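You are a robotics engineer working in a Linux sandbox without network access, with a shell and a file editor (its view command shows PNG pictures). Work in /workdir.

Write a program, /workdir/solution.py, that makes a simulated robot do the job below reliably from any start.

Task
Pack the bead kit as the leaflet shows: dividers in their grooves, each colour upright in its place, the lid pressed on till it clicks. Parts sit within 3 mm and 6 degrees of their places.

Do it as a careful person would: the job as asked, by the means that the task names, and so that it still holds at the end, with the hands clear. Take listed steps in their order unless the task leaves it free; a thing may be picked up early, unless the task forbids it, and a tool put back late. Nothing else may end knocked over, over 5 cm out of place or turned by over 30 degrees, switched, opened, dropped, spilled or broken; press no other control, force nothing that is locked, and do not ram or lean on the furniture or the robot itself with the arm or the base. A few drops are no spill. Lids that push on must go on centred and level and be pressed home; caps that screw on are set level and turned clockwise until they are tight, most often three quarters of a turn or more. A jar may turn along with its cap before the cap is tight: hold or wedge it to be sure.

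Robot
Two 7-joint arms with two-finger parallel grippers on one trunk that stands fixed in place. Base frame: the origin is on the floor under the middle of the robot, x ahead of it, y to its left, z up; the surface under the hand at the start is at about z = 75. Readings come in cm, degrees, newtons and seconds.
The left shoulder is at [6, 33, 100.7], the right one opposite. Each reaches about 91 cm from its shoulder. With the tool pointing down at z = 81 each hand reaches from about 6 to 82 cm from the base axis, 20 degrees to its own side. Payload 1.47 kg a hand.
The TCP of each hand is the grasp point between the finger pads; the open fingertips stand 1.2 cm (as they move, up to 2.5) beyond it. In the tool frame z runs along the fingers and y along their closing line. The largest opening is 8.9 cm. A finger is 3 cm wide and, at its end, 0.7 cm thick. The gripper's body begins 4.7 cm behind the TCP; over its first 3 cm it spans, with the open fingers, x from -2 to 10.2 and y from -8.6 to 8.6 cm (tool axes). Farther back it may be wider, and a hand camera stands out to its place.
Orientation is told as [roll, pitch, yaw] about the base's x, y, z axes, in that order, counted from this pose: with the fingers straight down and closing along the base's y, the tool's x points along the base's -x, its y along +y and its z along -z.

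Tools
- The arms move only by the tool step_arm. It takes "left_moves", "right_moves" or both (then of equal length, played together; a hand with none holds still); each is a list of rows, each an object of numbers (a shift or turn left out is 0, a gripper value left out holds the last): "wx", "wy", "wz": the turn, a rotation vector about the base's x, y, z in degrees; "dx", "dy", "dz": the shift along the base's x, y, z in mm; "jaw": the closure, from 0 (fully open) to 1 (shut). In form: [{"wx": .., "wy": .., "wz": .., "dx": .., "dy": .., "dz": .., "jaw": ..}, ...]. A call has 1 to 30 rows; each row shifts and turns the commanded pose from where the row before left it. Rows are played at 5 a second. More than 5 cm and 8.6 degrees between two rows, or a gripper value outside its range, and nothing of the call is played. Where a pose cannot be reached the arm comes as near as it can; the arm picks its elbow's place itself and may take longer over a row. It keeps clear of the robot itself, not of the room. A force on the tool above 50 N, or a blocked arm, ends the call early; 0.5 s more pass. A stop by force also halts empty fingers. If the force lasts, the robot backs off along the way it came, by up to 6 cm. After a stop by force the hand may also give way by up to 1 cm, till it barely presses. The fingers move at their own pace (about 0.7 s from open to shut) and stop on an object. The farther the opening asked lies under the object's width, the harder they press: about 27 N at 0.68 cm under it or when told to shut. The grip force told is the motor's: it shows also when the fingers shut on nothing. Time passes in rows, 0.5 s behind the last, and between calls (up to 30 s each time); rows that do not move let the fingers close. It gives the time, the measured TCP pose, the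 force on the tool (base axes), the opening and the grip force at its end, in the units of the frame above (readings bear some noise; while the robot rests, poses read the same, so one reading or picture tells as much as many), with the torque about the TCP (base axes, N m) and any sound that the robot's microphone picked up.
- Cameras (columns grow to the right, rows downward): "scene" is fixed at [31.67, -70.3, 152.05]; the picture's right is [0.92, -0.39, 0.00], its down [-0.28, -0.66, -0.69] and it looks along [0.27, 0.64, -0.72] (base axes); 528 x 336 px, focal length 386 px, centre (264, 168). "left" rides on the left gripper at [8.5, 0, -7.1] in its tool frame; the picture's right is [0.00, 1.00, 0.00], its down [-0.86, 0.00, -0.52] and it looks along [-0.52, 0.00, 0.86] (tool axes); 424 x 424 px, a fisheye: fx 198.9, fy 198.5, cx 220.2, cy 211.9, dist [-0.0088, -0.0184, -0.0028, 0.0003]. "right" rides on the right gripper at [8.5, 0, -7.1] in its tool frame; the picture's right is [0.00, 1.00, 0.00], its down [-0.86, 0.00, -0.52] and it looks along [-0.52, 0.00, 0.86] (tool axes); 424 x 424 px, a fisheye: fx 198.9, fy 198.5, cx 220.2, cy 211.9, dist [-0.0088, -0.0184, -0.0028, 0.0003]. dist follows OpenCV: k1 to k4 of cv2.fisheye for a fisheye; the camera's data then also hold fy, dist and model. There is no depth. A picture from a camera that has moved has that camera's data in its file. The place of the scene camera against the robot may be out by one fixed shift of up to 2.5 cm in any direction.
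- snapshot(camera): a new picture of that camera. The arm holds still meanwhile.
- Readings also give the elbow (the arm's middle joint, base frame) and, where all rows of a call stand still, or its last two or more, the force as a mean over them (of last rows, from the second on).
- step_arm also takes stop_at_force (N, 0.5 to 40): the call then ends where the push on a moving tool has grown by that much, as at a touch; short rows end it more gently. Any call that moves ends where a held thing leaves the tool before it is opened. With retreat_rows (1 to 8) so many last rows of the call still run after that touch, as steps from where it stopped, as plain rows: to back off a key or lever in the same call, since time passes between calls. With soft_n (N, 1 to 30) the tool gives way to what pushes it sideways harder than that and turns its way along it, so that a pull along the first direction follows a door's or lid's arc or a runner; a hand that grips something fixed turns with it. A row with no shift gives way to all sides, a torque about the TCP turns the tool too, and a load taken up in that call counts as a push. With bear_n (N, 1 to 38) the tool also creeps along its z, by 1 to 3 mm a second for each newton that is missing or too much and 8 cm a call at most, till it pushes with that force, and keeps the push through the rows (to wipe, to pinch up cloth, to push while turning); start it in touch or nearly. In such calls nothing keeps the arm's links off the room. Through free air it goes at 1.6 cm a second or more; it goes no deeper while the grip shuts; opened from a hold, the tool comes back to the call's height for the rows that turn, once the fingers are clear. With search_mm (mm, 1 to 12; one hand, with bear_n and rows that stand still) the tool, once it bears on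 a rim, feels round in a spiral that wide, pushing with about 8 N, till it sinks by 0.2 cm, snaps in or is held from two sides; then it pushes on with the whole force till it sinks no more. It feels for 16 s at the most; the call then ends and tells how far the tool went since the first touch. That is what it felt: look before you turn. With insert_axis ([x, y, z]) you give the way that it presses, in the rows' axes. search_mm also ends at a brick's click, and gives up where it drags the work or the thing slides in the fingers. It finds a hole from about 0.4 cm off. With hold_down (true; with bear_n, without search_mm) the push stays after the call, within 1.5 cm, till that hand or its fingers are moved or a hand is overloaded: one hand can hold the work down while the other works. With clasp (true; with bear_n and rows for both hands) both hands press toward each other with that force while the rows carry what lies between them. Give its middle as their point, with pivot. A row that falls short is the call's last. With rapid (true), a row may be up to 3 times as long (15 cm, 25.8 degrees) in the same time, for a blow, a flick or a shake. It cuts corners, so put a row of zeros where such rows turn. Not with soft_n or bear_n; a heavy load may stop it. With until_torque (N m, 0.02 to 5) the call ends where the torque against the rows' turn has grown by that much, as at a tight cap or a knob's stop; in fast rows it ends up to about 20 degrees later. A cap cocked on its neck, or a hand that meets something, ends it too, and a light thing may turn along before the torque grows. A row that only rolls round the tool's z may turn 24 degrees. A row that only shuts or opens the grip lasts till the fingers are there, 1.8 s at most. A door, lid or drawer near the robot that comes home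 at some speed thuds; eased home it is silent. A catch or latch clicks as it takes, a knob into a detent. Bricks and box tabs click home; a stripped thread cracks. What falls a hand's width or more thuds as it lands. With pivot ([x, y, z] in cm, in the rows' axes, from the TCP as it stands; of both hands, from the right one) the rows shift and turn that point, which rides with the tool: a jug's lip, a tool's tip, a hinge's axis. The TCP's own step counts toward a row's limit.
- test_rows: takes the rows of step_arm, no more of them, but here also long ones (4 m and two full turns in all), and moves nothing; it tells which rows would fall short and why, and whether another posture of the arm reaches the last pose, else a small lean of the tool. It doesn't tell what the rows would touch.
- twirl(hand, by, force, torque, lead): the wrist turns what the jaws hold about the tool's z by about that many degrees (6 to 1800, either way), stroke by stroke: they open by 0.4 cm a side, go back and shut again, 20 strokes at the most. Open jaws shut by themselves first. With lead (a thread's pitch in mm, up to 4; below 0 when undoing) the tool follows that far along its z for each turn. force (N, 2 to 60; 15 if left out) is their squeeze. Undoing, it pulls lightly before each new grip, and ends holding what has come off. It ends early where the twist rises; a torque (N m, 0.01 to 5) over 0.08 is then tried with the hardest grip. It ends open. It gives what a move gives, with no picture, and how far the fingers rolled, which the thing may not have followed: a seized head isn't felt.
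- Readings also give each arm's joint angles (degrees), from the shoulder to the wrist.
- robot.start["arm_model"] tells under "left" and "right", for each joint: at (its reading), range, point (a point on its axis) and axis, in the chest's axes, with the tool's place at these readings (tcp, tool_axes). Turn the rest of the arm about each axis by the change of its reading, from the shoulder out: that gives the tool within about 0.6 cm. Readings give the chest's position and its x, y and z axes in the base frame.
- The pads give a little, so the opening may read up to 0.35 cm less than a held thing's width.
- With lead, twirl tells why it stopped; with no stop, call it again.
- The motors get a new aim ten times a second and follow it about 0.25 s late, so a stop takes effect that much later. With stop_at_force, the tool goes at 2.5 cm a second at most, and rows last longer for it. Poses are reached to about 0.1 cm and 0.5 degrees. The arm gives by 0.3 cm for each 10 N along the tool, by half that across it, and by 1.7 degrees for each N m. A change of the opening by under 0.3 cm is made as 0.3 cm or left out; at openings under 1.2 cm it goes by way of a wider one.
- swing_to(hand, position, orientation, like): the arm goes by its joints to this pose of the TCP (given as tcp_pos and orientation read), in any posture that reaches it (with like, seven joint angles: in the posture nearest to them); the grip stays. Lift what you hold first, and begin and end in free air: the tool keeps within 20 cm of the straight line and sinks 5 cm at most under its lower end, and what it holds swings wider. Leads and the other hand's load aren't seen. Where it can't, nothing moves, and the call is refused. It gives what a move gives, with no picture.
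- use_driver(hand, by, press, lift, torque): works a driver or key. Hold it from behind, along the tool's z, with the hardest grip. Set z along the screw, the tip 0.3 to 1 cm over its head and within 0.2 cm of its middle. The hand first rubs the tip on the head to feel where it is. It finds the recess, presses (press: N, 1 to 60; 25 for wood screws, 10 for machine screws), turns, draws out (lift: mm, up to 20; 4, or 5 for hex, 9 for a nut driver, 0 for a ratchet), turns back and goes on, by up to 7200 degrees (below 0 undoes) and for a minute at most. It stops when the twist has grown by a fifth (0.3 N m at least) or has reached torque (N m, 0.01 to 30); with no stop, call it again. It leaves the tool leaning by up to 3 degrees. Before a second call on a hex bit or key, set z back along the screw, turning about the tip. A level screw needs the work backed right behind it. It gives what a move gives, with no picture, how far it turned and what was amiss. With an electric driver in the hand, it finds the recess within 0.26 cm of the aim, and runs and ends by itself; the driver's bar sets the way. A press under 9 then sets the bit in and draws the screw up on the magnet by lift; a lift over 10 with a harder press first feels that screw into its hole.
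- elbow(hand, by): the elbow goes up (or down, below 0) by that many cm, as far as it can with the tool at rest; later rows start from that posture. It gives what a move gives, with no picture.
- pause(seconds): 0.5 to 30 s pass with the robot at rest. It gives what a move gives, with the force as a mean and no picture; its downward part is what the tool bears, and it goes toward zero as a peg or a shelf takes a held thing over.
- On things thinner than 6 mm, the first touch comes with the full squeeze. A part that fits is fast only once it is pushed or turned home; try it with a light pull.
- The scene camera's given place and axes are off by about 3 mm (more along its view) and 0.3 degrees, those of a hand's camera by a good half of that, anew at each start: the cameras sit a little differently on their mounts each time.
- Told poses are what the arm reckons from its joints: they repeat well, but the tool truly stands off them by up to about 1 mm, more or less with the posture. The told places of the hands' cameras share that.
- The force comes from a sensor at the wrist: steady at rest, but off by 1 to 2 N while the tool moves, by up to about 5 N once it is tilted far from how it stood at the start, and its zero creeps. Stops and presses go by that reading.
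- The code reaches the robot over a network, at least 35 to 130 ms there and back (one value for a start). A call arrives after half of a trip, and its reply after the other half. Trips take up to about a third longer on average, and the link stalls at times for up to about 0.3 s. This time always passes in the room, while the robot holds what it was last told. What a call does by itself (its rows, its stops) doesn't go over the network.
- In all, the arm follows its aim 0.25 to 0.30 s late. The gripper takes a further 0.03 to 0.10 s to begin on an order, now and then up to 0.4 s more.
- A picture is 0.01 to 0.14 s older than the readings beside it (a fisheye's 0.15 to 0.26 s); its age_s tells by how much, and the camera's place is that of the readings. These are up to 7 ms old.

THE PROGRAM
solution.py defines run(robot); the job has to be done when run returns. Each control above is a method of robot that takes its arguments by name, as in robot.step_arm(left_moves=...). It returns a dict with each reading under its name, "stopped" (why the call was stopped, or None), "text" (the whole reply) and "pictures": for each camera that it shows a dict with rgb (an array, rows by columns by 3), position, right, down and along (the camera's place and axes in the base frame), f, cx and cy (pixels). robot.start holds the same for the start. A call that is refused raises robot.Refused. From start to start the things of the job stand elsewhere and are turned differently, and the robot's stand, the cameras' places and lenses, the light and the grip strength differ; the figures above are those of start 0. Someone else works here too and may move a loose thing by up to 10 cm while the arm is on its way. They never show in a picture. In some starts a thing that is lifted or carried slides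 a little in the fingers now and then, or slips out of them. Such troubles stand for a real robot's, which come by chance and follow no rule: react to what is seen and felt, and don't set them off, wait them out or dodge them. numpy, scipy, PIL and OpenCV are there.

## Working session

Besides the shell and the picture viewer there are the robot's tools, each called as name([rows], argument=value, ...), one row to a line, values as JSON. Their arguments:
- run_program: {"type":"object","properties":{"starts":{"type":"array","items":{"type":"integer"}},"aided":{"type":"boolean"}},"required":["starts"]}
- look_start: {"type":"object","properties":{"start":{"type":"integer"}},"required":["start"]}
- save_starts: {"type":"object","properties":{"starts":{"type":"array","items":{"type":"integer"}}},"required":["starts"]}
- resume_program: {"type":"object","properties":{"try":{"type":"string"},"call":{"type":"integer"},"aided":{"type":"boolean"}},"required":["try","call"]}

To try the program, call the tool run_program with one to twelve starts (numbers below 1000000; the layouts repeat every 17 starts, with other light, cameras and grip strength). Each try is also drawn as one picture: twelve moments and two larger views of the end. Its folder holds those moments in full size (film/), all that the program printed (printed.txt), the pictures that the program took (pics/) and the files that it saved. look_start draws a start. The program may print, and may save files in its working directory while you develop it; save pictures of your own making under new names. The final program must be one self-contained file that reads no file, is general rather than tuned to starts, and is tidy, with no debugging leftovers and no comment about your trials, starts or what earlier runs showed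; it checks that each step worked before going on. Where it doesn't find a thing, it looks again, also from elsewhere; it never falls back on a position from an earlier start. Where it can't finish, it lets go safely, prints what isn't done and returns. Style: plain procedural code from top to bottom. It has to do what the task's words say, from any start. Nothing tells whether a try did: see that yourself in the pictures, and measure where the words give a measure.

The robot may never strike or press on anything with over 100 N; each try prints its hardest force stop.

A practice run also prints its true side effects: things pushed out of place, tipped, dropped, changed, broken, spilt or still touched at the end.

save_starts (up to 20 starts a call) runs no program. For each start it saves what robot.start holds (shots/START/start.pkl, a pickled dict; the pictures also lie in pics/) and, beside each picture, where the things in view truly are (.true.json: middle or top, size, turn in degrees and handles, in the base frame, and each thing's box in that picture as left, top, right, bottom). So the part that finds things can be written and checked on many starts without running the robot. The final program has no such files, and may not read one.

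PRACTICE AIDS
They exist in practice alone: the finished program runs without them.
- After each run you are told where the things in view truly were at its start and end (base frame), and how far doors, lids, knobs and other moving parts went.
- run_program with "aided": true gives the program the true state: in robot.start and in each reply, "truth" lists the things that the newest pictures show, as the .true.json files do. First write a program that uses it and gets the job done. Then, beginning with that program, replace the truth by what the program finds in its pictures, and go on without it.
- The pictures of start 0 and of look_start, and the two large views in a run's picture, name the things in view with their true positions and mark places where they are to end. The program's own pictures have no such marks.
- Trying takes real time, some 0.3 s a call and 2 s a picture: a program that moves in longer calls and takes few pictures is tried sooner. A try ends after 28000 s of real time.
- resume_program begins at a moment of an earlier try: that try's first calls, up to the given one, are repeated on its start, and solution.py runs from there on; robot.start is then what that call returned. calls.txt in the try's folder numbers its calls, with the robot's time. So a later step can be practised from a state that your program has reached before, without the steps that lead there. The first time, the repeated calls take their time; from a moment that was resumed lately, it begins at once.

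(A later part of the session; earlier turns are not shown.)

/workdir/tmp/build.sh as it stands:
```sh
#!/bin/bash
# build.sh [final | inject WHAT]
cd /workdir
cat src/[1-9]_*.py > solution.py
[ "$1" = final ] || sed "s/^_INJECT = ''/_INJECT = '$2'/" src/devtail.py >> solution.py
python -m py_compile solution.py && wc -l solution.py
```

```bash
cd /workdir; cat src/4_job.py
```

```text
# ---------------------------------------------------------------- getting to know the scene

def locate_box(pics):
    """Takes the box's rough pose from pictures. Tells whether it was found."""
    area = grid(np.arange(25, 95, 0.5), np.arange(-50, 50, 0.5), RIM - 1)
    [(contrast, pose)] = find_rectangles(pics, [box_pink(pic) for pic in pics], area, BOX_HALF, 3,
                                         np.arange(-90, 90, 2.5))
    if contrast > 0.55:
        state['box'] = pose + [0, 0, 1, 0]
    return contrast > 0.55


def measure_box(pic, reach=8):
    """Updates the box's pose, which has some play in its holder."""
    pose, quality = fit_box(pic, reach)
    if quality < 0.6:
        raise Setback('the box is not where it was')
    state['box'] = pose


def calibrate(hand):
    for attempt in range(4):
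        tips = from_kit([-3, 1.5 * attempt * SIDE[hand], RIM + 4])
        travel(hand, tool_pose(tips, state['box'][3]), opening=0)
        call('pause', seconds=0.5)
        pic = look(hand)
        if attempt:
            locate_box([pic])
        state['box'] = fit_box(pic, 16)[0]
        offset = camera_offset(pic)
        if offset is not None:
            state['offset'][hand] = offset
            return
    raise Setback('the %s camera has no clear view of the box' % hand)


def survey(hand, shift=0):
    """Pictures of the hand's half of the mat from several places."""
    pics = []
    for x, y, turn in ((-4, 4, 35), (4, 20, 35), (-10, 20, 35), (-5, 35, 35), (6, 28, 170)):
        travel(hand, view_pose(hand, x + shift, SIDE[hand] * (y - abs(shift)), 93, turn), opening=0)
        pics.append(look(hand))
    state['views'][hand], state['taken'] = pics, []


def all_views():
    return [pic for pics in state['views'].values() for pic in pics]


def search(find):
    """What a finder finds in the survey pictures; if nothing, it surveys anew."""
    found = find(all_views()) if state['views'] else None
    for shift in (0, 5, -5):
        if found is not None:
            break
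        for hand in sorted(SIDE, key=lambda hand: hand != state['busy']):
            survey(hand, shift)
        found = find(all_views())
    if found is None:
        raise Setback('it is nowhere to be seen')
    return found


def get_ready():
    state['offset'] = {hand: np.zeros(3) for hand in SIDE}
    pics = [look(hand) for hand in SIDE]
    for x, y in ((48, 18), (58, 24), (45, 30)):
        if locate_box(pics):
            break
        for hand in SIDE:
            move(hand, np.r_[x, SIDE[hand] * y, 102, state['aim'][hand][3:]])
        pics = [look(hand) for hand in SIDE]
    if 'box' not in state and not locate_box(pics):
        raise Setback('the box is nowhere to be seen')
    for hand in SIDE:
        park(hand)
    for hand in SIDE:
        calibrate(hand)
        survey(hand)
    state['racks'] = [(pose, length) for length in (LONG, SHORT)
                      for pose in find_dividers(all_views(), length)]


# ---------------------------------------------------------------- dividers

def plan_divider(centre, line, groove, groove_line):
    """The hand, yaw, pitch and grip offset with which both rack and groove are in reach."""
    plans = []
    for hand in SIDE:
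        yaw = wrist_yaw(hand, centre, line, 180)
        final = yaw + wrap(groove_line - yaw, 180)
        for pitch in (0, 10, -10, 15, -15, 20, -20, 25, -25):
            shift = 2.3 * np.sign(pitch)
            far = max(strain(hand, place + shift * heading(way), way, pitch, 0.5)
                      for place, way in ((centre, yaw), (groove, final)))
            plans.append((20 * far + abs(pitch) + stretch(hand, centre) / 100, hand, yaw, pitch, shift))
    return min(plans)[1:]


def pick_divider(pose, length, groove):
    """Looks at a standing divider from just above and grips it. Returns the hand."""
    hand, yaw, pitch, shift = plan_divider(pose[:3], pose[3] + 90, groove[:3], groove[3] + 90)
    for _ in range(3):
        travel(hand, tool_pose(pose[:3] + shift * heading(yaw) + 2.5 * UP, yaw, pitch), opening=1.8)
        pic, rough = look(hand), pose
        pose, quality = fit_outline(pic, pic['white'], rectangle((0.1, length / 2)), pose, 10)
        if quality < 0.6:
            raise Setback('the divider is not where it was')
        yaw += wrap(pose[3] + 90 - yaw, 180)
        if np.linalg.norm(pose[:2] - rough[:2]) < 0.5:
            break
    depth = 1.15 - 1.5 * abs(np.sin(np.radians(pitch)))
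    goal = tool_pose(pose[:3] + shift * heading(yaw) - depth * UP, yaw, pitch)
    line_up(hand, raised(goal, 1.5))
    lower(hand, goal[2], 4, 0.6)
    grip(hand, pose[:3], 0.1, 0.5)
    return hand


def groove_of(index):
    """The flat pose of a divider's top edge when it is home; the long divider has index 0."""
    along, turn = (CELL * (2.5 - index), 90) if index else (0, 0)
    return np.r_[from_kit([0, along, FLOOR + DIVIDER_HEIGHT]), state['box'][3] + turn]


def insert_divider(hand, index):
    _, _, _, _, pitch, yaw = state['aim'][hand]
    for _ in range(4):
        yaw += wrap(groove_of(index)[3] + 90 - yaw, 180)
        hover = carrying_pose(hand, groove_of(index)[:3] + (RIM - FLOOR + 1.7) * UP, yaw, pitch)
        rise(hand, hover[2], 1.0)
        move(hand, hover, 2.0, rest=3)
        pic = look(hand)
        measure_box(pic)
        home = groove_of(index)[:3]
        if index:
            crossing, quality = fit_divider_sides(pic, np.r_[home, state['box'][3]], 7, (0,))
            home += np.clip(crossing[:3] - home, -0.2, 0.2) * 0.7 * (quality > 0.5)
        yaw += wrap(groove_of(index)[3] + 90 - yaw, 180)
        allowed = 1.5 if index and abs(pitch) < 5 else 0.9
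        if feel_in(hand, carrying_pose(hand, home, yaw, pitch), RIM - FLOOR + 0.4, allowed):
            release(hand, 1.5)
            return
    raise Setback('the divider does not go into its grooves')


def press_divider(index):
    """Presses lightly on both halves of a divider. Tells whether it is there, and down."""
    groove = groove_of(index)
    span = (SHORT if index else LONG) / 2 - 2.4
    ends = [groove[:3] + turned([0.3, along, 0], groove[3]) for along in (span, -span)]
    hand = hand_for(*ends)
    for end in ends:
        goal = tool_pose(end - 0.3 * UP, wrist_yaw(hand, groove, groove[3] + 90, 180))
        travel(hand, raised(goal, 4.3), opening=0)
        if not feel_in(hand, goal, 2.4, 0.55):
            raise Setback('the divider stands too high')
        if pose_of(hand)[2] < goal[2]:
            return False
    return True


def put_divider(index):
    if state['stale'] and press_divider(index):
        return
    length = SHORT if index else LONG
    pose = search(lambda pics: next((pose for pose in find_dividers(pics, length) if all(
        np.linalg.norm(pose[:2] - taken[:2]) > 1.5 for taken in state['taken'])), None))
    insert_divider(pick_divider(pose, length, groove_of(index)), index)
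    state['taken'].append(pose)
    if not press_divider(index):
        raise Setback('the divider is not in its grooves')


# ---------------------------------------------------------------- packs and reels

def cell_of(index):
    return from_kit([CELL * (0.5 - index // 5), CELL * (2 - index % 5), FLOOR + HEIGHT / 2])


def note_rounds(pics):
    """Notes the packs and reels that are still to be packed, leaving out false finds."""
    wanted = [kind for index, kind in enumerate(LEAFLET) if index not in state['packed']]
    known = [cell_of(index) for index in state['packed']]
    state['lid'], state['loose'] = find_lid(pics), []
    for kind in dict.fromkeys(wanted):
        things = find_rounds(pics, kind)
        for thing in things:
            thing['quality'] -= sum(0.15 for missed in state['missed'] if missed['kind'] == kind
                                    and np.linalg.norm(missed['centre'] - thing['centre']) < 2)
        for thing in sorted(things, key=lambda thing: -thing['quality']):
            if (kind in wanted and thing['quality'] > 0.45
                    and all(np.linalg.norm(thing['centre'] - place) > 2.4 for place in known)):
                state['loose'].append(thing)
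                known.append(thing['centre'])
                wanted.remove(kind)


def choose_round(index, pics=None):
    """The loose thing for a cell; of two reels, the one on the cell's side."""
    if pics is not None:
        note_rounds(pics)
    side = np.sign(to_kit(cell_of(index))[1])
    things = [thing for thing in state['loose'] if thing['kind'] == LEAFLET[index]]
    return max(things, default=None, key=lambda thing: (
        min(thing['quality'], 0.8) + 0.15 * side * np.sign(to_kit(thing['centre'])[1])))


def clearance(places, own, inside=False):
    """How far places in or outside the box are from whatever stands as high, but the thing at own."""
    beyond = outside(places, state['box'], BOX_HALF)
    gaps = [(-beyond - WALL if inside else beyond, RIM)]
    gaps += [(outside(places, pose, (0.7, length / 2)), MAT + 1) for pose, length in state['racks']]
    if state['lid'] is not None:
        gaps += [(outside(places, state['lid'], LID_HALF), MAT + LID_PLATE),
                 (outside(places, state['lid'], (0.6, 3.3)), MAT + LID_HANDLE)]
    centres = [cell_of(index) for index in state['packed']]
    centres += [thing['centre'] for thing in state['loose']]
    gaps += [(np.linalg.norm((places - centre)[..., :2], axis=-1) - RADIUS, centre[2] + RADIUS)
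             for centre in centres if np.linalg.norm(centre - own) > 2]
    return np.min([np.where(places[..., 2] < top + 0.2, gap, 99) for gap, top in gaps], 0)


def free_spot(hand, thing, hands):
    """A clear place on the hand's half of the mat that these hands all reach."""
    spots = grid(np.arange(-16, 8.0), SIDE[hand] * np.arange(16, 29.0), MAT).reshape(-1, 3)
    places = from_kit(spots)
    strains = [max(36 - stretch(hand, place), 0) + sum(strain(one, place, margin=2) for one in hands)
               for place in places]
    score = np.minimum(clearance(places, thing['centre']), 5.5) - strains - 0.03 * abs(spots[:, 1])
    return places[score.argmax()]


def plan_fingers(centre, tips, yaw):
    """Finds room for a finger on each side. Returns the room, the tips' middle and the opening."""
    gaps = np.arange(0.05, 0.75, 0.05)
    rooms, faces = [], []
    for side in (1, -1):
        fingers = grid(np.linspace(-1.5, 1.5, 5), side * (RADIUS + gaps + FINGER / 2), 0)
        room = clearance(tips + turned(fingers, yaw), centre, in_box(centre)).min(0) - FINGER / 2
        best = np.minimum(room, gaps).argmax()
        rooms.append(min(room[best], gaps[best]))
        faces.append(RADIUS + gaps[best])
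    return min(rooms), tips + (faces[0] - faces[1]) / 2 * heading(yaw + 90), sum(faces)


def plan_grasp(hand, thing):
    """The pose in which to grip a pack or reel, the opening, and the room for the fingers."""
    centre, tilt = thing['centre'], thing['tilt']
    if tilt >= 90 and thing.get('laid'):
        yaw = thing['yaw'] + 180 if tilt == 90 else state['box'][3] + 90 * SIDE[hand]
        tips = centre + 0.4 * axis_of(tilt, thing['yaw']) + 0.5 * tool_axes([0, -25, yaw])[2]
        return tool_pose(tips, wrist_yaw(hand, centre, yaw), -25), 4.6, 0.7
    tips = centre - {0: -0.6, 28: 0.0, 180: -0.6}.get(tilt, 0.8) * UP
    sunk = in_box(centre) and tips[2] < FLOOR + DIVIDER_HEIGHT + 0.3
    if sunk:
        tips[2] = FLOOR + DIVIDER_HEIGHT + 0.1
    turns = np.arange(0, 360, {28: 180, 58: 180, 90: 90}.get(tilt, 10))
    first = thing['yaw'] if tilt % 180 else state['box'][3]
    plans = []
    for turn, yaw in zip(turns, wrist_yaw(hand, centre, first + turns)):
        room, middle, opening = plan_fingers(centre, tips, yaw)
        awkward = tilt == 90 and (turn % 180 == 0) == sunk
        camera = to_kit(centre - 10 * heading(yaw))[0]
        wound = SIDE[hand] * (yaw - azimuth(hand, centre))
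        for pitch in (0, -10, 10, -20, 20):
            cost = (abs(pitch) / 30 - 2 * room - 10 * min(room, 0.1) + abs(wound - 35) / 300
                    + max(10 - wound, wound - 320, 0) / 30 + max(camera - 14, 0) / 3
                    + strain(hand, centre, yaw, pitch) + 2.5 * awkward)
            plans.append((cost, tool_pose(middle, yaw, pitch), opening, room))
    return min(plans, key=lambda plan: plan[0])[1:]


def nudge(hand, centre, goal):
    """Slides a thing to a place with the shut fingertips on its top. Returns that top's height."""
    top = centre + HEIGHT / 2 * UP
    travel(hand, tool_pose(top + 1.5 * UP, state['box'][3]), opening=0)
    if lower(hand, top[2] + TIP - 0.5, 2):
        way = np.r_[(goal - centre)[:2], np.zeros(4)]
        play(hand, state['aim'][hand], 1, rest=2, bear_n=2.5)
        play(hand, state['aim'][hand] + way, 0.06, rest=3, bear_n=2.5)
    state['aim'][hand][2] = height = pose_of(hand)[2]
    rise(hand, TRAVEL - 1)
    return height - TIP


def grasp_round(hand, thing):
    """Grips a thing. One that leaves no room for the fingers is drawn clear instead."""
    centre = thing['centre']
    goal, opening, room = plan_grasp(hand, thing)
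    if room < 0.04:
        places = centre + 1.2 * np.array([heading(way) for way in range(0, 360, 15)])
        nudge(hand, centre, places[clearance(places - UP, centre, in_box(centre)).argmax()])
        return False
    travel(hand, raised(goal, 3.8), opening)
    if not feel_in(hand, goal, 2.6 if thing['tilt'] else 1.3, 0.55, 0):
        raise Setback('the fingers are held up')
    grip(hand, centre, 2.4, 3.7)
    return True


def pick_round(hand, thing):
    """Looks at a thing from the side and from just above, updates its pose, and grips it."""
    for _ in range(5):
        goal = plan_grasp(hand, thing)[0]
        above = goal.copy()
        above[:3] -= 4.2 * tool_axes(goal[3:])[2]
        easy = from_kit([-6, SIDE[hand] * 14, 0])
        aside = min((thing['centre'] + side * 12 * heading(goal[5] + 90) for side in (1, -1)),
                    key=lambda place: np.linalg.norm((place - easy)[:2]))
        aside = view_pose(hand, *to_kit(aside)[:2], max(TRAVEL, above[2]))
        travel(hand, np.r_[aside[:5], goal[5]], opening=4.6)
        pics = [look(hand)]
        travel(hand, above)
        pics.append(look(hand))
        seen = fit_round(pics, thing['kind'], thing['centre'])
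        latest = fit_round(pics[1:], thing['kind'], seen['centre'], 0.4)
        if min(seen['quality'], latest['quality']) < 0.45:
            state['missed'].append(thing)
            raise Setback('it is not where it was')
        thing.update(seen)
        change = plan_grasp(hand, thing)[0] - goal
        if np.linalg.norm(change[:3]) < 1.2 and grasp_round(hand, thing):
            rise(hand, max(TRAVEL - 1, goal[2] + 1.5))
            return
    raise Setback('it gives no hold')


def set_aside(hand, thing, hands):
    """Sets the held thing down on a free place: upright if it can, else ready to be stood up."""
    _, _, _, _, pitch, yaw = state['aim'][hand]
    place, outward = free_spot(hand, thing, hands), state['box'][3] + 90 * SIDE[hand]
    lean = thing['tilt'] * round(heading(thing['yaw']) @ heading(yaw))
    if thing.get('laid') and thing['tilt'] >= 90:
        place, yaw, pitch, tilt = thing['centre'], outward, 52, thing['tilt'] - 90
    elif thing['tilt'] >= 58:
        yaw, tilt = wrist_yaw(hand, place, yaw + outward + 180 - thing['yaw']), max(thing['tilt'], 90)
    else:
        yaw = outward if lean else azimuth(hand, place) + 35 * SIDE[hand]
        pitch, tilt = np.clip(pitch - lean, -25, 50), 0
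    centre = np.r_[place[:2], MAT + RADIUS]
    goal = carrying_pose(hand, centre, yaw, pitch)
    move(hand, raised(goal, max(TRAVEL - 1 - goal[2], 5)), 2.0, rest=0)
    move(hand, raised(goal, 1.8), 1.5, rest=0)
    lower(hand, goal[2] - 1.2)
    thing.update(centre=centre, tilt=tilt, yaw=outward + 180, laid=True)
    release(hand, 4.8)
    back = state['aim'][hand].copy()
    back[:3] += 2 * UP - 2 * tool_axes(back[3:])[2]
    move(hand, back, 1.0, rest=0)


def stand_in_cell(hand, index):
    hover = carrying_pose(hand, cell_of(index), state['box'][3], 0)
    move(hand, raised(hover, TRAVEL - 0.5 - hover[2]), 2.5, rest=3)
    measure_box(look(hand))
    goal = carrying_pose(hand, cell_of(index), state['box'][3], 0)
    move(hand, raised(goal, 2.4), 1.5, rest=0)
    line_up(hand, raised(goal, 1.0))
    lower(hand, goal[2] - 0.3)
    release(hand, state['width'] + 0.38)
    rise(hand, TRAVEL - 1, 1.0)


def centre_in_cell(index, allowed):
    """Looks into a cell and slides its thing to the middle. Tells whether it stands there."""
    state['packed'].discard(index)
    hand, doubtful = hand_for(cell_of(index)), state['stale']
    for tries in range(6):
        travel(hand, np.r_[cell_of(index)[:2], TRAVEL, 0, 0, state['box'][3]], opening=5.5)
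        pic = look(hand)
        measure_box(pic)
        centre, quality = fit_top(pic, LEAFLET[index], cell_of(index))
        miss = np.linalg.norm(centre - cell_of(index))
        if quality < 0.6 or miss > 1.4:
            return False
        if miss < allowed + 0.015 * tries and not doubtful:
            state['packed'].add(index)
            return True
        if abs(nudge(hand, centre, cell_of(index)) - FLOOR - HEIGHT) > 0.25:
            return False
        doubtful = False
    raise Setback('it is off the middle of its cell')


def put_round(index):
    thing = None if state['stale'] else choose_round(index)
    if state['stale'] and centre_in_cell(index, 0.12):
        return
    thing = thing or search(lambda pics: choose_round(index, pics))
    for _ in range(6):
        hand = nearer_hand(thing['centre'])
        able = [one for one in SIDE if strain(one, cell_of(index)) + strain(one, thing['centre']) == 0]
        if thing['tilt'] == 0 and able and hand not in able:
            hand = able[0]
        pick_round(hand, thing)
        if thing['tilt'] == 0 and hand in able and abs(state['aim'][hand][4]) < 1:
            break
        set_aside(hand, thing, {hand, nearer_hand(cell_of(index))})
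    else:
        raise Setback('it will not stand up')
    stand_in_cell(hand, index)
    state['loose'] = [other for other in state['loose'] if other is not thing]
    if not centre_in_cell(index, 0.12):
        raise Setback('it does not stand in its cell')


def check_round(index):
    """Makes sure that a packed thing has kept its place."""
    if state['stale']:
        put_round(index)
    elif not centre_in_cell(index, 0.17):
        raise Setback('it no longer stands in its cell')


# ---------------------------------------------------------------- lid

def put_lid():
    pose = search(find_lid)
    hand = nearer_hand(state['box'])
    handle = (LID_HANDLE - LID_PLATE) * UP
    for height in (8, 2):
        yaw = wrist_yaw(hand, pose, pose[3] + 90, 180)
        travel(hand, tool_pose(pose[:3] + handle + height * UP, yaw), opening=4)
        pic = look(hand)
        pose, quality = fit_outline(pic, pic['white'], rectangle(LID_HALF), pose, 10)
        if quality < 0.5:
            raise Setback('the lid is not where it was')
    yaw = wrist_yaw(hand, pose, pose[3] + 90, 180)
    goal = tool_pose(pose[:3] + handle - 1.6 * UP, yaw)
    line_up(hand, raised(goal, 1.8))
    lower(hand, goal[2], 4, 0.6)
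    grip(hand, pose[:3], 0.9, 1.5)

    yaw = wrist_yaw(hand, state['box'], state['box'][3] + 90, 180)
    goal = carrying_pose(hand, from_kit([0, 0, RIM + 0.3]), yaw, 0)
    rise(hand, goal[2] + 3, 1.0)
    move(hand, raised(goal, 3), 1.5)
    feel_in(hand, goal, 1.6, 0.6)
    release(hand, 3)
    press_lid(hand)


def press_lid(hand):
    top = RIM + 0.3 + LID_HANDLE - LID_PLATE + TIP
    rise(hand, top + 1.2)
    set_opening(hand, 0)
    if not lower(hand, top - 0.6, 4) or pose_of(hand)[2] > top + 0.35:
        raise Setback('the lid does not sit level on the box')
    for force in (12, 20, 26, 32, 38, 38):
        play(hand, state['aim'][hand], 1.0, rest=8, bear_n=force)
        if 'snap' in state['reading']['text']:
            rise(hand, TRAVEL + 4)
            return
    raise Setback('the lid does not click')


# ---------------------------------------------------------------- the job

def attempt(what, step, *arguments):
    """Does a step, with fresh looks after each setback. Tells whether it got done."""
    state['stale'] = False
    for _ in range(6):
        try:
            step(*arguments)
            return True
        except Setback as setback:
            print('%s: %s.' % (what, setback))
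            state['stale'] = True
            state['views'].clear()
            if state['busy']:
                let_go(state['busy'])
    return False


def run(robot):
    state.clear()
    state.update(robot=robot, reading=robot.start, views={}, busy=None, held=None, taken=[],
                 mount={}, cast={}, packed=set(), loose=[], missed=[])
    state['aim'] = {hand: pose_of(hand) for hand in SIDE}
    steps = [('looking round', get_ready), ('long divider', put_divider, 0)]
    steps += [('short divider %d' % n, put_divider, n) for n in range(1, 5)]
    steps += [('cell %d (%s)' % (n + 1, kind), put_round, n) for n, kind in enumerate(LEAFLET)]
    steps += [('check of cell %d' % (n + 1), check_round, n) for n in (9, 4, 3, 8, 7, 2, 1, 6, 5, 0)]
    steps += [('lid', put_lid)]
    for done, step in enumerate(steps):
        if not attempt(*step):
            print('Not done:', ', '.join(step[0] for step in steps[done:]))
            break
    else:
        print('The kit is packed and its lid has clicked.')
    if state['busy']:
        attempt('moving clear', park, state['busy'])
```

```bash
cd /workdir; cat src/devtail.py; ls runs | tail -30; cat tmp/res.py; nproc
```

```text
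# ================================================================ development only
import pickle, traceback, warnings, time
np.set_printoptions(suppress=True, linewidth=220, precision=2)
_STOP = False
_SN = []; _LOG = open('log.txt', 'w'); _T = {'truth': [], 'known': [], 'elbow': -99, 'tag': ''}
def _log(*a): print(*a, file=_LOG, flush=True)
def _fmt(v):
        return '{%s}' % ' '.join('%s=%s' % (k, _fmt(x)) for k, x in v.items()) if 'rgb' not in v else 'pic%s' % v.get('n', '')
    if isinstance(v, np.ndarray): return str(np.round(v, 2)) if v.size < 8 else 'arr'
    if isinstance(v, (list, tuple)): return '(%s)' % ', '.join(_fmt(x) for x in v)
    if isinstance(v, float): return '%.2f' % v
    return getattr(v, '__name__', str(v))
class _Proxy:
    def __init__(self, robot): self.r = robot; self.start = robot.start; self.Refused = robot.Refused
    def snapshot(self, camera):
        r = self.r.snapshot(camera=camera); rd = state['reading']
        r['pictures'][camera]['n'] = len(_SN)
        _SN.append(dict(pic=r['pictures'][camera], cam=camera, tag=_T['tag'], truth=r.get('truth', []), pos=rd.get(camera + '_tcp_pos'), ori=rd.get(camera + '_orientation'),
                        op=rd.get(camera + '_opening'), off=state['offset'].get(camera), mount=state['mount'].get(camera), box=np.array(state.get('box', [0] * 4)), lid=state.get('lid')))
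        _log('  snap', len(_SN) - 1, camera)
        for t in r.get('truth', []):
            if 'centre' not in t or not any(k in t['name'] for k in ('pack', 'reel', 'divider', 'lid')): continue
            if all(k['name'] != t['name'] or np.linalg.norm(np.subtract(k['centre'], t['centre'])) > 0.15 or abs(k['tilt'] - t['tilt']) > 2 for k in _T['known']):
                _T['known'].append(t); _log('     TRUTH', t['name'], t['centre'], t['yaw'], t['tilt'])
        return r
    def __getattr__(self, name):
        def f(**kw):
            r = getattr(self.r, name)(**kw)
            h = kw['hand'] if 'hand' in kw else 'left' if 'left_moves' in kw else 'right' if 'right_moves' in kw else state['busy'] or 'left'
            if 'left_elbow' in r: _T['elbow'] = max(_T['elbow'], r['left_elbow'][1] - state.get('box', [0, 0])[1])
            extra = [l for l in r['text'].split('\n') if not l.startswith(('left', 'right', 'chest', 'time', 'stopped', 'stops so'))]
            st = r['stopped'] or ''
            _log('   %.0f' % r['time_s'], h[0], r[h + '_tcp_pos'], r[h + '_orientation'], 'F', r[h + '_wrist_force'], 'op', r[h + '_opening'], 'ey', r[h + '_elbow'][1], 'j3', r[h + '_joint angles'][2], 'j7', r[h + '_joint angles'][6], name if name != 'step_arm' else '',
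                 'TOUCH' if 'as much as was asked' in st else st[:120], extra or '')
            return r
        return f
def _wrap(name, tag=False, extra=None):
    g = globals()[name]
    def f(*a, **k):
        if tag: _T['tag'] = name; _log('>>', name, _fmt(a))
        try: r = g(*a, **k)
        except Setback as e: _log('!! SETBACK in', name, e); raise
        if not tag: _log('  =', name, _fmt(a[:3]) if extra != 'noargs' else '', '->', _fmt(r), extra() if callable(extra) else '')
        return r
    f.__name__ = name; globals()[name] = f
for _n in _TAGS if '_TAGS' in globals() else ('calibrate', 'survey', 'put_divider', 'press_divider', 'put_round', 'pick_round', 'grasp_round', 'set_aside', 'stand_in_cell', 'centre_in_cell', 'put_lid', 'press_lid', 'let_go', 'feel_in', 'wiggle'): _wrap(_n, True)
for _n in ('camera_offset', 'fit_top', 'plan_divider', 'free_spot', 'nudge'): _wrap(_n)
_wrap('fit_outline', extra='noargs'); _wrap('plan_grasp', extra='noargs')
for _n in ('find_dividers', 'find_lid'): _wrap(_n, extra=lambda: _fmt([c for c, p in state['contrasts']]))
_fr = fit_round
def fit_round(pics, kind, place, spacing=0.2):
    r = _fr(pics, kind, place, spacing)
    if len(pics) < 3: _log('  = fit_round', len(pics), _fmt(r), _fmt(np.array([f[0] for f in state['fits']])))
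    return r
_wrap('note_rounds', extra=lambda: '\n      ' + '\n      '.join(_fmt(t) for t in state['loose']))
if _STOP:
    def put_divider(*a): raise SystemExit
_INJECT = ''
_RNG = np.random.default_rng(); _DONE = set()
def _drop(hand, goal, step, pick):
    """carry toward goal and lose the load on the way; pick(points) -> allowed mask"""
    start = state['aim'][hand]; n = int(np.ceil(max(np.linalg.norm((goal - start)[:3]) / step, np.linalg.norm((goal - start)[3:]) / 8, 1)))
    f = np.linspace(0, 1, 200); P = start + f[:, None] * (goal - start); t = _RNG.choice(f[pick(P[:, :3])])
    k = max(int(np.ceil(t * n)), 1); end = start + (goal - start) * t * (k + 1) / k
    R = Rotation.from_euler('xyz', np.linspace(start, end, k + 2)[:, 3:], degrees=True)
    rows = [dict(zip(('dx', 'dy', 'dz', 'wx', 'wy', 'wz'), map(float, (*(end - start)[:3] * 10 / (k + 1), *w)))) for w in (R[1:] * R[:-1].inv()).as_rotvec(degrees=True)]
    rows[k]['jaw'] = float(1 - (state['width'] + 1.5) / FULL_OPENING)
    call('step_arm', **{hand + '_moves': rows}); state['aim'][hand] = end
    _log('## DROP at', to_kit((start + t * (goal - start))[:3])); rise(hand, end[2] + 2); set_opening(hand, 0)
    raise Setback('injected drop')
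if 'round' in _INJECT:
    _sic = stand_in_cell
    def stand_in_cell(hand, index):
        if ('r', index) not in _DONE:
            _DONE.add(('r', index)); hover = carrying_pose(hand, cell_of(index), state['box'][3], 0)
            _drop(hand, raised(hover, TRAVEL - 0.5 - hover[2]), 2.5, lambda P: outside(P, state['box'], BOX_HALF) < 1.0)
        _sic(hand, index)
_run = run
def run(robot):
    _T['known'] += [t for t in robot.start.get('truth', []) if 'centre' in t and 'tilt' in t]
    for t in _T['known']: _log('     TRUTH', t['name'], t['centre'], t['yaw'], t['tilt'])
    try: _run(_Proxy(robot))
    except SystemExit: pass
    except BaseException: _log(traceback.format_exc()); raise
    finally:
        print('elbow %.1f time %.0f pics %d' % (_T['elbow'], state['reading']['time_s'], len(_SN)))
        pickle.dump(_SN, open('snaps.pkl', 'wb'))
013_start5
014_start5
015_start12
015_start5
015_start7
015_start8
016_start12
017_start12
018_start6
019_start1
019_start12
019_start6
019_start7
020_start6
021_start6
022_start6
023_start17
023_start20
023_start24
023_start26
023_start27
023_start30
023_start31
023_start32
023_start33
024_start43
024_start44
025_start43
025_start44
025_start45
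# res.py pattern : summary of setbacks per run
import sys,glob,re
for d in sorted(glob.glob('/workdir/runs/'+sys.argv[1]+'_*')):
    try: L=open(d+'/log.txt').read()
    except FileNotFoundError: L=''
    print(d.split('/')[-1], 'nudges',L.count('= nudge'),'wiggles',L.count('>> wiggle'),'|',open(d+'/printed.txt').read().replace('\n',' | ')[:int(sys.argv[2]) if len(sys.argv)>2 else 400])
2
```

```bash
cd /workdir/tmp
cat lib.py; echo ----; cat t17.py; echo ----; cat t34.py; echo ---; cat t40.py; echo ---; cat t42.py; echo ---; cat ev2.sh sh.sh
```

```text
import sys; sys.path.insert(0,'/workdir/tmp')
import warnings; warnings.filterwarnings('ignore')
exec(open('/workdir/src/1_head.py').read()+open('/workdir/src/2_vision.py').read())
from ds import load_run, RUNS
from cam import save
import pickle
def P(s,offset=np.zeros(3)): return prepare(s['pic'],np.r_[s['pos'],s['ori']],s['op'],offset)
def setbox(sn):
    X,Y,_=[t for t in sn[0]['truth'] if 'long' in t['name']][0]['centre']; state['box']=np.array([X-9.5,Y,RIM,0]); return X,Y
def sheet(ims,cols,f='/workdir/tmp/a.png'):
    ims=[np.dstack([i]*3) if i.ndim==2 else i for i in ims]
    H=max(i.shape[0] for i in ims);W=max(i.shape[1] for i in ims)
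    ims=[cv2.copyMakeBorder(np.uint8(i),0,H-i.shape[0],0,W-i.shape[1],0) for i in ims]
    while len(ims)%cols: ims.append(np.zeros_like(ims[0]))
    save(f,np.vstack([np.hstack(ims[i:i+cols]) for i in range(0,len(ims),cols)]))
def label(im,t):
    im=np.ascontiguousarray(im); cv2.putText(im,t,(2,12),0,0.42,(255,255,0),1); return im
def load2(d):
    """dataset with the TCP taken from the camera's place, and per-hand offsets"""
    sn=load_run(d); setbox(sn); mount={}
    for s in sn[:3]:
        if s['cam']!='scene': mount[s['cam']]=tool_axes(s['ori'])@(np.array(s['pic']['position'])-s['pos'])
    for s in sn:
        if s['cam']!='scene': s['pos']=np.array(s['pic']['position'])-mount[s['cam']]@tool_axes(s['ori'])
    off={}
    for h in SIDE:
        o=[camera_offset(P(s)) for s in sn if s['cam']==h and s['tag'] in('long over','short over') and s['op']>.1 and abs(s['ori'][1])<3]
        o=[v for v in o if v is not None]
        off[h]=np.median(o,0) if o else None; off[h+'all']=o
    return sn,off
import glob
def load3(d):
    """new-style dataset: returns snaps, list of true rounds (start)"""
    sn=load_run(d); state['box']=[s for s in sn if s['tag']=='survey'][-1]['box'].copy()
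    cast={}
    for s in sn: s['cast']=cast.setdefault(s['cam'],colour_cast(s['pic']))
    return sn
def Q(s): 
    return prepare(s['pic'],np.r_[s['pos'],s['ori']],s['op'],s['off'],s['cast'])
def true_rounds(sn):
    T={}
    for s in sn:
        for t in s['truth']:
            if 'pack' in t['name'] or 'reel' in t['name']: T[tuple(t['centre'])]=t
    return list(T.values())
SURVEYS=['/workdir/runs/'+x for x in '019_start1 012_start2 010_start3 011_start4 015_start5 019_start6 019_start7 015_start8 012_start11 019_start12 010_start13 010_start14 010_start15 010_start16'.split()]
----
from lib import *
import time
from multiprocessing import Pool
np.set_printoptions(suppress=True,linewidth=200,precision=2)
cv2.setNumThreads(1)
def one(d):
    sn=load3(d); S=[s for s in sn[:14] if s['tag']=='survey']; pics=[Q(s) for s in S]
    state['lid']=find_lid(pics)
    T=true_rounds(S); t0=time.time(); out=d[-7:]
    for kind in (['reel'] if sys.argv[1]=='reel' else [k for k in COLOURS]):
        F=sorted(find_rounds(pics,kind),key=lambda t:-t['quality']); seen=[]
        if kind!='reel' and (not F or F[0]['quality']<.45): out+=' MISSING '+kind
        for r in F[:5 if kind=='reel' else 2]:
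            if any(np.linalg.norm(r['centre']-c)<2.4 for c in seen): continue
            seen.append(r['centre'])
            t=min(T,key=lambda t:np.linalg.norm(r['centre']-t['centre'])); e=np.linalg.norm(r['centre']-t['centre'])
            ok=e<1.5 and (('reel' in t['name'])==(kind=='reel'))
            if kind!='reel' and ((ok and r['quality']>.6 and e<.5 and abs(r['tilt']-t['tilt'])<5) or (not ok and r['quality']<.3)): continue
            out+=' |%s q%.2f '%('' if kind=='reel' else kind[:3],r['quality'])+('h%.2f '%r['hub'] if 'hub' in r else '')+('OK e%.1f %d/%d'%(e,r['tilt'],t['tilt']) if ok else 'x%s t%d'%(to_kit(r['centre']).round().astype(int)[:2].tolist(),r['tilt']))
    return out+'   %.0fs'%(time.time()-t0)
if __name__=='__main__':
    with Pool(2) as p:
        for o in p.imap(one,SURVEYS): print(o)
----
# close-up test of fit_round on logged pick_round pairs
from lib import *
import re,os
from multiprocessing import Pool
cv2.setNumThreads(1)
def one(d):
    sn=load3(d); L=open(d+'/log.txt').read().split('\n'); last=[]; out=[]; Qs=[]; done=set()
    for l in L:
        m=re.match(r'  snap (\d+)',l)
        if m: last.append(int(m[1]))
        m=re.search(r'fit_round 2 \{kind=(\w+) centre=\[([^\]]*)\]',l)
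        if m:
            kind=m[1]; place=np.array(m[2].split(),float); S=[sn[i] for i in last[-2:]]; state['box']=S[-1]['box']
            T=[t for t in S[-1]['truth'] if 'centre' in t and ('reel' if kind=='reel' else 'pack') in t['name']]
            t=min(T,key=lambda t:np.linalg.norm(place-t['centre']))
            if np.linalg.norm(place-t['centre'])>2 or (kind,tuple(t['centre'])) in done: continue
            done.add((kind,tuple(t['centre'])))
            pics=[Q(s) for s in S]; r=fit_round(pics,kind,np.array(t['centre'])+[.2,-.2,0]); r2=fit_round(pics[1:],kind,r['centre'],.4)
            e=r['centre']-t['centre']; Qs.append((kind,r['quality'],r2['quality'],np.linalg.norm(e[:2]),t['tilt']))
            if min(r['quality'],r2['quality'])<.55 or np.linalg.norm(e[:2])>.25 or abs(r['tilt']-t['tilt'])>5: out.append('%s#%d q%.2f/%.2f e%.2f t%d/%d'%(kind,last[-1],r['quality'],r2['quality'],np.linalg.norm(e[:2]),r['tilt'],t['tilt']))
    return d[-11:]+' '+' | '.join(out),Qs
if __name__=='__main__':
    D=[d for pat in (sys.argv[1:] or ['01[1259]_*']) for d in sorted(glob.glob('/workdir/runs/'+pat)) if os.path.exists(d+'/snaps.pkl')]; A=[]
    with Pool(2) as p:
        for o,q in p.imap(one,D):
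            A+=q
            if len(o)>13: print(o)
    for k in dict.fromkeys(LEAFLET):
        a=np.array([x[1:4] for x in A if x[0]==k]); print(k,len(a),'q med/min',np.median(a[:,:2],0).round(2),a[:,:2].min(0).round(2),'e',np.median(a[:,2]).round(2),a[:,2].max().round(2))
---
# fit_round on in-box things in check-pass pictures (upright) + survey on injected data
from lib import *
np.set_printoptions(suppress=True,linewidth=200,precision=2)
sn=load3('/workdir/runs/024_start43')
for I in (range(27,37),range(37,47),range(47,57),range(58,68),(68,69),(69,)):
    state['box']=sn[I[-1]]['box']; pics=[Q(sn[i]) for i in I]
    r=max(find_rounds(pics,'red'),key=lambda t:t['quality']) if len(I)>2 else fit_round(pics,'red',np.array([51.8,10.4,78.1]))
    print(r['centre'],r['tilt'],'%.2f %.2f'%(r['gain'],r['quality']))
sn=load3('/workdir/runs/019_start12'); S=sn[80:90]; state['box']=S[-1]['box']; pics=[Q(s) for s in S]
for k in dict.fromkeys(LEAFLET):
    print(k,[(to_kit(r['centre']).round(1).tolist(),r['tilt'],round(float(r['quality']),2)) for r in sorted(find_rounds(pics,k),key=lambda t:-t['quality'])[:4 if k=='reel' else 1]])
---
from lib import *
np.set_printoptions(suppress=True,linewidth=200,precision=2)
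for d,k in (('025_start45','orange'),('025_start44','green'),('025_start43','yellow')):
    sn=load3('/workdir/runs/'+d); A=[s for s in sn if s['tag']=='survey']
    for j in (0,1,2):
        S=A[len(A)-10*j-10:len(A)-10*j]; state['box']=S[-1]['box']; pics=[Q(s) for s in S]
        print(k,[(r['centre'].round(1).tolist(),r['tilt'],round(float(r['quality']),2)) for r in sorted(find_rounds(pics,k),key=lambda t:-t['quality'])[:3]])
---
#!/bin/bash
# ev2.sh RUN from count : compact events
grep -E "^>> (put_|check|grasp|nudge|set_aside|stand)|^## |= nudge|TRUTH|^!! SETBACK in (put_|check)|fit_round 2" /workdir/runs/$1/log.txt | sed -n '/## DROP/,$p' | sed -e 's/, /,/g; s/kind=//; s/centre=//; s/quality=/q/; s/gain=/g/; s/  */ /g; s/TRUTH pony bead/T/; s/TRUTH elastic cord/T/; s/TRUTH/T/; s/SETBACK in //; s/ = nudge/>> nudge/; s/\(>> grasp_round\|>> set_aside\|>> nudge\).*/\1/; s/ = fit_round 2//' | cut -c1-${4:-110} | sed -n "${2:-1},$((${2:-1}+${3:-50}))p" | tr '\n' '~' | sed 's/~>> grasp_round/ GRASP/g; s/~>> nudge/ NUDGE/g; s/~>> set_aside/ ASIDE/g; s/~ T / | /g' | tr '~' '\n'
#!/bin/bash
# sh.sh RUN pattern count [width] [nth]
n=$(grep -n "$2" /workdir/runs/$1/log.txt | sed -n "${5:-1}p" | cut -d: -f1); sed -n "$((n)),$((n+$3))p" /workdir/runs/$1/log.txt | sed -e 's/, /,/g; s/kind=//; s/centre=//; s/quality=/q/; s/gain=/g/; s/  */ /g; s/ ey .* j7 [-0-9.]*//' | cut -c1-${4:-150}
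```

```bash
cd /workdir/tmp; (time python t17.py pack | tail -15) 2>&1; (time python t17.py reel | tail -15) 2>&1
```

```text
_start1 |gre q0.55 OK e0.1 90/90 |pin q0.38 x[11, -41] t90   36s
_start2 |pin q0.34 x[17, -48] t90   35s
_start3 |yel q0.36 x[8, -17] t90 |pin q0.34 x[9, -45] t90   45s
_start4 |pin q0.37 x[18, -47] t90   68s
_start5 |pin q0.35 x[17, -47] t90   66s
_start6 |pin q0.33 x[10, -45] t90   45s
_start7 |ora q0.60 OK e0.4 90/0 |pin q0.39 x[17, -46] t90   56s
_start8 |pin q0.38 x[17, -46] t90   36s
start11 |pin q0.33 x[16, -47] t90   43s
start12 |yel q0.33 x[5, -17] t90 |pin q0.37 x[11, -41] t90   58s
start13 |yel q0.32 x[6, -17] t90 |pin q0.36 x[9, -45] t90   42s
start14 |pin q0.37 x[8, -46] t90   53s
start15 |ora q0.85 OK e0.8 0/28 |pin q0.35 x[17, -47] t90   53s
start16 |pin q0.37 x[9, -45] t90   33s

real	5m49.737s
user	11m5.318s
sys	0m5.032s
_start1 | q2.37 OK e0.1 0/0 | q2.24 OK e0.0 0/0   25s
_start2 | q2.26 OK e0.1 0/0 | q1.16 OK e0.1 0/0 | q0.39 x[-17, 31] t90   22s
_start3 | q1.91 OK e0.2 0/0 | q0.83 OK e0.2 0/0 | q0.45 x[-17, 30] t90   20s
_start4 | q1.84 OK e0.1 0/0 | q0.66 OK e0.1 90/90 | q0.33 x[-18, 31] t90 | q0.02 x[0, 31] t28   23s
_start5 | q1.59 OK e0.1 0/0 | q1.05 OK e0.1 28/27 | q0.43 x[-17, 30] t90   25s
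_start6 | q1.60 OK e0.1 0/0 | q1.21 OK e0.0 0/0   22s
_start7 | q2.45 OK e0.1 0/0 | q1.04 OK e0.0 0/0 | q0.50 x[-17, 31] t90 | q0.06 x[0, 2] t58 | q0.04 x[0, -2] t58   26s
_start8 | q2.07 OK e0.1 0/0 | q1.99 OK e0.2 0/0 | q0.46 x[-17, 31] t90   22s
start11 | q2.14 OK e0.1 0/0 | q1.96 OK e0.1 0/0   25s
start12 | q2.09 OK e0.2 0/0 | q1.47 OK e0.1 0/0 | q0.31 x[-17, 32] t90   28s
start13 | q1.64 OK e0.2 0/0 | q1.63 OK e0.0 0/0 | q0.37 x[-17, 31] t90   21s
start14 | q1.32 OK e0.1 0/0 | q0.97 OK e0.2 28/28 | q0.35 x[-16, 32] t90   17s
start15 | q2.24 OK e0.0 0/0 | q1.13 OK e1.0 0/28 | q0.44 x[-17, 31] t90   21s
start16 | q1.49 OK e0.1 0/0 | q1.28 OK e0.2 0/0 | q0.27 x[-16, 33] t90   22s

real	2m42.978s
user	5m19.490s
sys	0m2.235s
```

```bash
cd /workdir; tmp/build.sh inject round
```

```text
1334 solution.py
```

run_program(starts=[46,53,57], aided=true)

```text
start 46: the program ran to its end; ended at 1912 s after 958 calls; force stops 0; side effects: none; picture: runs/026_start46/film.png
truly, at the start (base frame, cm): long divider middle [73.5, -10.0, 77.2], turned -90.0 degrees; short divider middle [67.0, 8.5, 77.2], turned 0.0 degrees; short divider middle [67.0, 12.5, 77.2], turned 0.0 degrees; short divider middle [67.0, 16.5, 77.2], turned 0.0 degrees; short divider middle [67.0, 20.5, 77.2], turned 0.0 degrees; pony bead pack middle [72.2, -44.0, 77.7], turned 55.0 degrees; pony bead pack middle [55.0, 10.8, 77.7], turned -100.0 degrees; pony bead pack middle [70.5, -28.5, 77.7], turned -90.0 degrees; pony bead pack middle [47.1, 18.8, 77.7], turned -84.0 degrees; elastic cord reel middle [53.6, -42.7, 77.7], turned -77.0 degrees; elastic cord reel middle [61.9, 25.6, 77.7], turned 124.0 degrees; pony bead pack middle [54.7, 25.1, 77.7], turned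 -98.0 degrees; pony bead pack middle [59.1, -26.7, 77.7], turned 162.0 degrees; pony bead pack middle [50.3, -32.6, 77.7], turned 39.0 degrees; pony bead pack middle [71.0, -37.2, 77.7], turned 101.0 degrees; bead kit lid middle [50.8, -10.0, 78.0], turned -90.0 degrees
truly, at the end (base frame, cm): long divider middle [64.0, -9.9, 77.6], turned -90.0 degrees; short divider middle [64.0, -2.6, 77.6], turned 0.0 degrees; short divider middle [64.0, -7.5, 77.6], turned 0.0 degrees; short divider middle [64.0, -12.4, 77.6], turned 0.0 degrees; short divider middle [64.0, -17.3, 77.6], turned 0.0 degrees; pony bead pack middle [66.5, -0.1, 78.1], turned -22.0 degrees; pony bead pack middle [66.4, -5.0, 78.1], turned -108.0 degrees; pony bead pack middle [66.3, -9.9, 78.1], turned -126.0 degrees; pony bead pack middle [66.5, -14.8, 78.1], turned -48.0 degrees; elastic cord reel middle [66.3, -19.7, 78.1], turned -28.0 degrees; elastic cord reel middle [61.4, -0.7, 78.2], turned -180.0 degrees; pony bead pack middle [54.7, 25.1, 77.7], turned -98.0 degrees; pony bead pack middle [59.1, -26.7, 77.7], turned 162.0 degrees; pony bead pack middle [50.3, -32.6, 77.7], turned 39.0 degrees; pony bead pack middle [71.0, -37.2, 77.7], turned 101.0 degrees; bead kit lid middle [50.8, -10.0, 78.0], turned -90.0 degrees
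short divider 3: the divider is not in its grooves.
cell 1 (red): injected drop.
cell 2 (orange): injected drop.
cell 3 (yellow): injected drop.
cell 4 (green): injected drop.
cell 4 (green): it is not where it was.
cell 5 (reel): injected drop.
cell 6 (reel): injected drop.
cell 6 (reel): the fingers missed it.
cell 6 (reel): it is not where it was.
cell 6 (reel): it is not where it was.
cell 6 (reel): it is nowhere to be seen.
cell 6 (reel): it is nowhere to be seen.
Not done: cell 6 (reel), cell 7 (pink), cell 8 (purple), cell 9 (blue), cell 10 (teal), check of cell 10, check of cell 5, check of cell 4, check of cell 9, check of cell 8, check of cell 3, check of cell 2, check of cell 7, check of cell 6, check of cell 1, lid
elbow 44.6 time 1912 pics 244

start 53: the program ran to its end; ended at 1443 s after 804 calls; force stops 0; side effects: none; picture: runs/026_start53/film.png
truly, at the start (base frame, cm): long divider middle [63.5, 5.0, 77.2], turned -90.0 degrees; short divider middle [57.0, 23.5, 77.2], turned 0.0 degrees; short divider middle [57.0, 27.5, 77.2], turned 0.0 degrees; short divider middle [57.0, 31.5, 77.2], turned 0.0 degrees; short divider middle [57.0, 35.5, 77.2], turned 0.0 degrees; pony bead pack middle [60.4, -29.1, 77.7], turned 115.0 degrees; pony bead pack middle [35.8, 32.1, 77.7], turned 103.0 degrees; pony bead pack middle [57.2, -14.2, 77.7], turned 144.0 degrees; pony bead pack middle [36.5, 22.5, 77.7], turned -74.0 degrees; elastic cord reel middle [41.6, -26.8, 77.7], turned -21.0 degrees; elastic cord reel middle [55.8, 40.0, 77.7], turned -115.0 degrees; pony bead pack middle [64.6, 40.8, 77.7], turned 89.0 degrees; pony bead pack middle [40.2, -13.4, 77.7], turned 108.0 degrees; pony bead pack middle [52.1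, -24.4, 77.7], turned 10.0 degrees; pony bead pack middle [65.1, -20.2, 77.7], turned -131.0 degrees; bead kit lid middle [40.8, 5.0, 78.0], turned -90.0 degrees
truly, at the end (base frame, cm): long divider middle [54.0, 5.0, 77.6], turned -90.0 degrees; short divider middle [54.1, 12.4, 77.6], turned 0.0 degrees; short divider middle [54.1, 7.5, 77.6], turned 0.0 degrees; short divider middle [54.1, 2.6, 77.6], turned 0.0 degrees; short divider middle [54.1, -2.3, 77.6], turned 0.0 degrees; pony bead pack middle [56.6, 15.1, 78.1], turned -140.0 degrees; pony bead pack middle [56.4, 10.0, 78.2], turned 99.0 degrees; pony bead pack middle [56.5, 5.0, 78.1], turned 161.0 degrees; pony bead pack middle [47.2, 11.4, 79.1], turned -75.0 degrees; elastic cord reel middle [41.6, -26.8, 77.7], turned -21.0 degrees; elastic cord reel middle [55.8, 40.0, 77.7], turned -115.0 degrees; pony bead pack middle [64.6, 40.8, 77.7], turned 89.0 degrees; pony bead pack middle [40.2, -13.4, 77.7], turned 108.0 degrees; pony bead pack middle [52.1, -24.4, 77.7], turned 10.0 degrees; pony bead pack middle [65.1, -20.2, 77.7], turned -131.0 degrees; bead kit lid middle [40.7, 5.0, 78.0], turned -90.0 degrees
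cell 1 (red): injected drop.
cell 2 (orange): injected drop.
cell 3 (yellow): injected drop.
cell 4 (green): injected drop.
cell 4 (green): it gives no hold.
cell 4 (green): it gives no hold.
cell 4 (green): it gives no hold.
cell 4 (green): it gives no hold.
cell 4 (green): it gives no hold.
Not done: cell 4 (green), cell 5 (reel), cell 6 (reel), cell 7 (pink), cell 8 (purple), cell 9 (blue), cell 10 (teal), check of cell 10, check of cell 5, check of cell 4, check of cell 9, check of cell 8, check of cell 3, check of cell 2, check of cell 7, check of cell 6, check of cell 1, lid
elbow 33.1 time 1443 pics 175

start 57: the program ran to its end; ended at 1171 s after 630 calls; force stops 0; side effects: none; picture: runs/026_start57/film.png
truly, at the start (base frame, cm): long divider middle [58.5, 10.0, 77.2], turned -90.0 degrees; short divider middle [52.0, 28.5, 77.2], turned 0.0 degrees; short divider middle [52.0, 32.5, 77.2], turned 0.0 degrees; short divider middle [52.0, 36.5, 77.2], turned 0.0 degrees; short divider middle [52.0, 40.5, 77.2], turned 0.0 degrees; pony bead pack middle [44.0, -27.9, 76.5], turned -51.0 degrees; pony bead pack middle [61.1, 43.7, 77.7], turned -71.0 degrees; pony bead pack middle [50.9, -8.7, 77.7], turned -112.0 degrees; pony bead pack middle [29.7, 35.1, 77.7], turned -69.0 degrees; elastic cord reel middle [54.1, -24.7, 77.7], turned 103.0 degrees; elastic cord reel middle [42.6, 43.6, 77.7], turned 122.0 degrees; pony bead pack middle [33.3, 43.3, 77.7], turned 125.0 degrees; pony bead pack middle [41.6, -6.7, 77.7], turned -54.0 degrees; pony bead pack middle [41.8, -18.3, 77.7], turned -45.0 degrees; pony bead pack middle [60.8, -13.9, 77.7], turned -153.0 degrees; bead kit lid middle [35.8, 10.0, 78.0], turned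 -90.0 degrees
truly, at the end (base frame, cm): long divider middle [49.1, 9.9, 77.6], turned -90.0 degrees; short divider middle [49.1, 17.3, 77.6], turned 0.0 degrees; short divider middle [49.1, 12.3, 77.6], turned 0.0 degrees; short divider middle [49.1, 7.5, 77.6], turned 0.0 degrees; short divider middle [49.1, 2.6, 77.6], turned 0.0 degrees; pony bead pack middle [42.2, 9.7, 79.1], turned 43.0 degrees; pony bead pack middle [61.1, 43.7, 77.7], turned -71.0 degrees; pony bead pack middle [50.9, -8.7, 77.7], turned -113.0 degrees; pony bead pack middle [29.7, 35.1, 77.7], turned -69.0 degrees; elastic cord reel middle [54.1, -24.7, 77.7], turned 103.0 degrees; elastic cord reel middle [42.6, 43.6, 77.7], turned 122.0 degrees; pony bead pack middle [33.3, 43.3, 77.7], turned 125.0 degrees; pony bead pack middle [41.6, -6.7, 77.7], turned -54.0 degrees; pony bead pack middle [41.8, -18.3, 77.7], turned -45.0 degrees; pony bead pack middle [60.8, -13.9, 77.7], turned -153.0 degrees; bead kit lid middle [35.8, 10.0, 78.0], turned -90.0 degrees
cell 1 (red): injected drop.
cell 1 (red): it gives no hold.
cell 1 (red): it gives no hold.
cell 1 (red): it gives no hold.
cell 1 (red): it gives no hold.
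cell 1 (red): it gives no hold.
Not done: cell 1 (red), cell 2 (orange), cell 3 (yellow), cell 4 (green), cell 5 (reel), cell 6 (reel), cell 7 (pink), cell 8 (purple), cell 9 (blue), cell 10 (teal), check of cell 10, check of cell 5, check of cell 4, check of cell 9, check of cell 8, check of cell 3, check of cell 2, check of cell 7, check of cell 6, check of cell 1, lid
elbow 43.6 time 1171 pics 133
```

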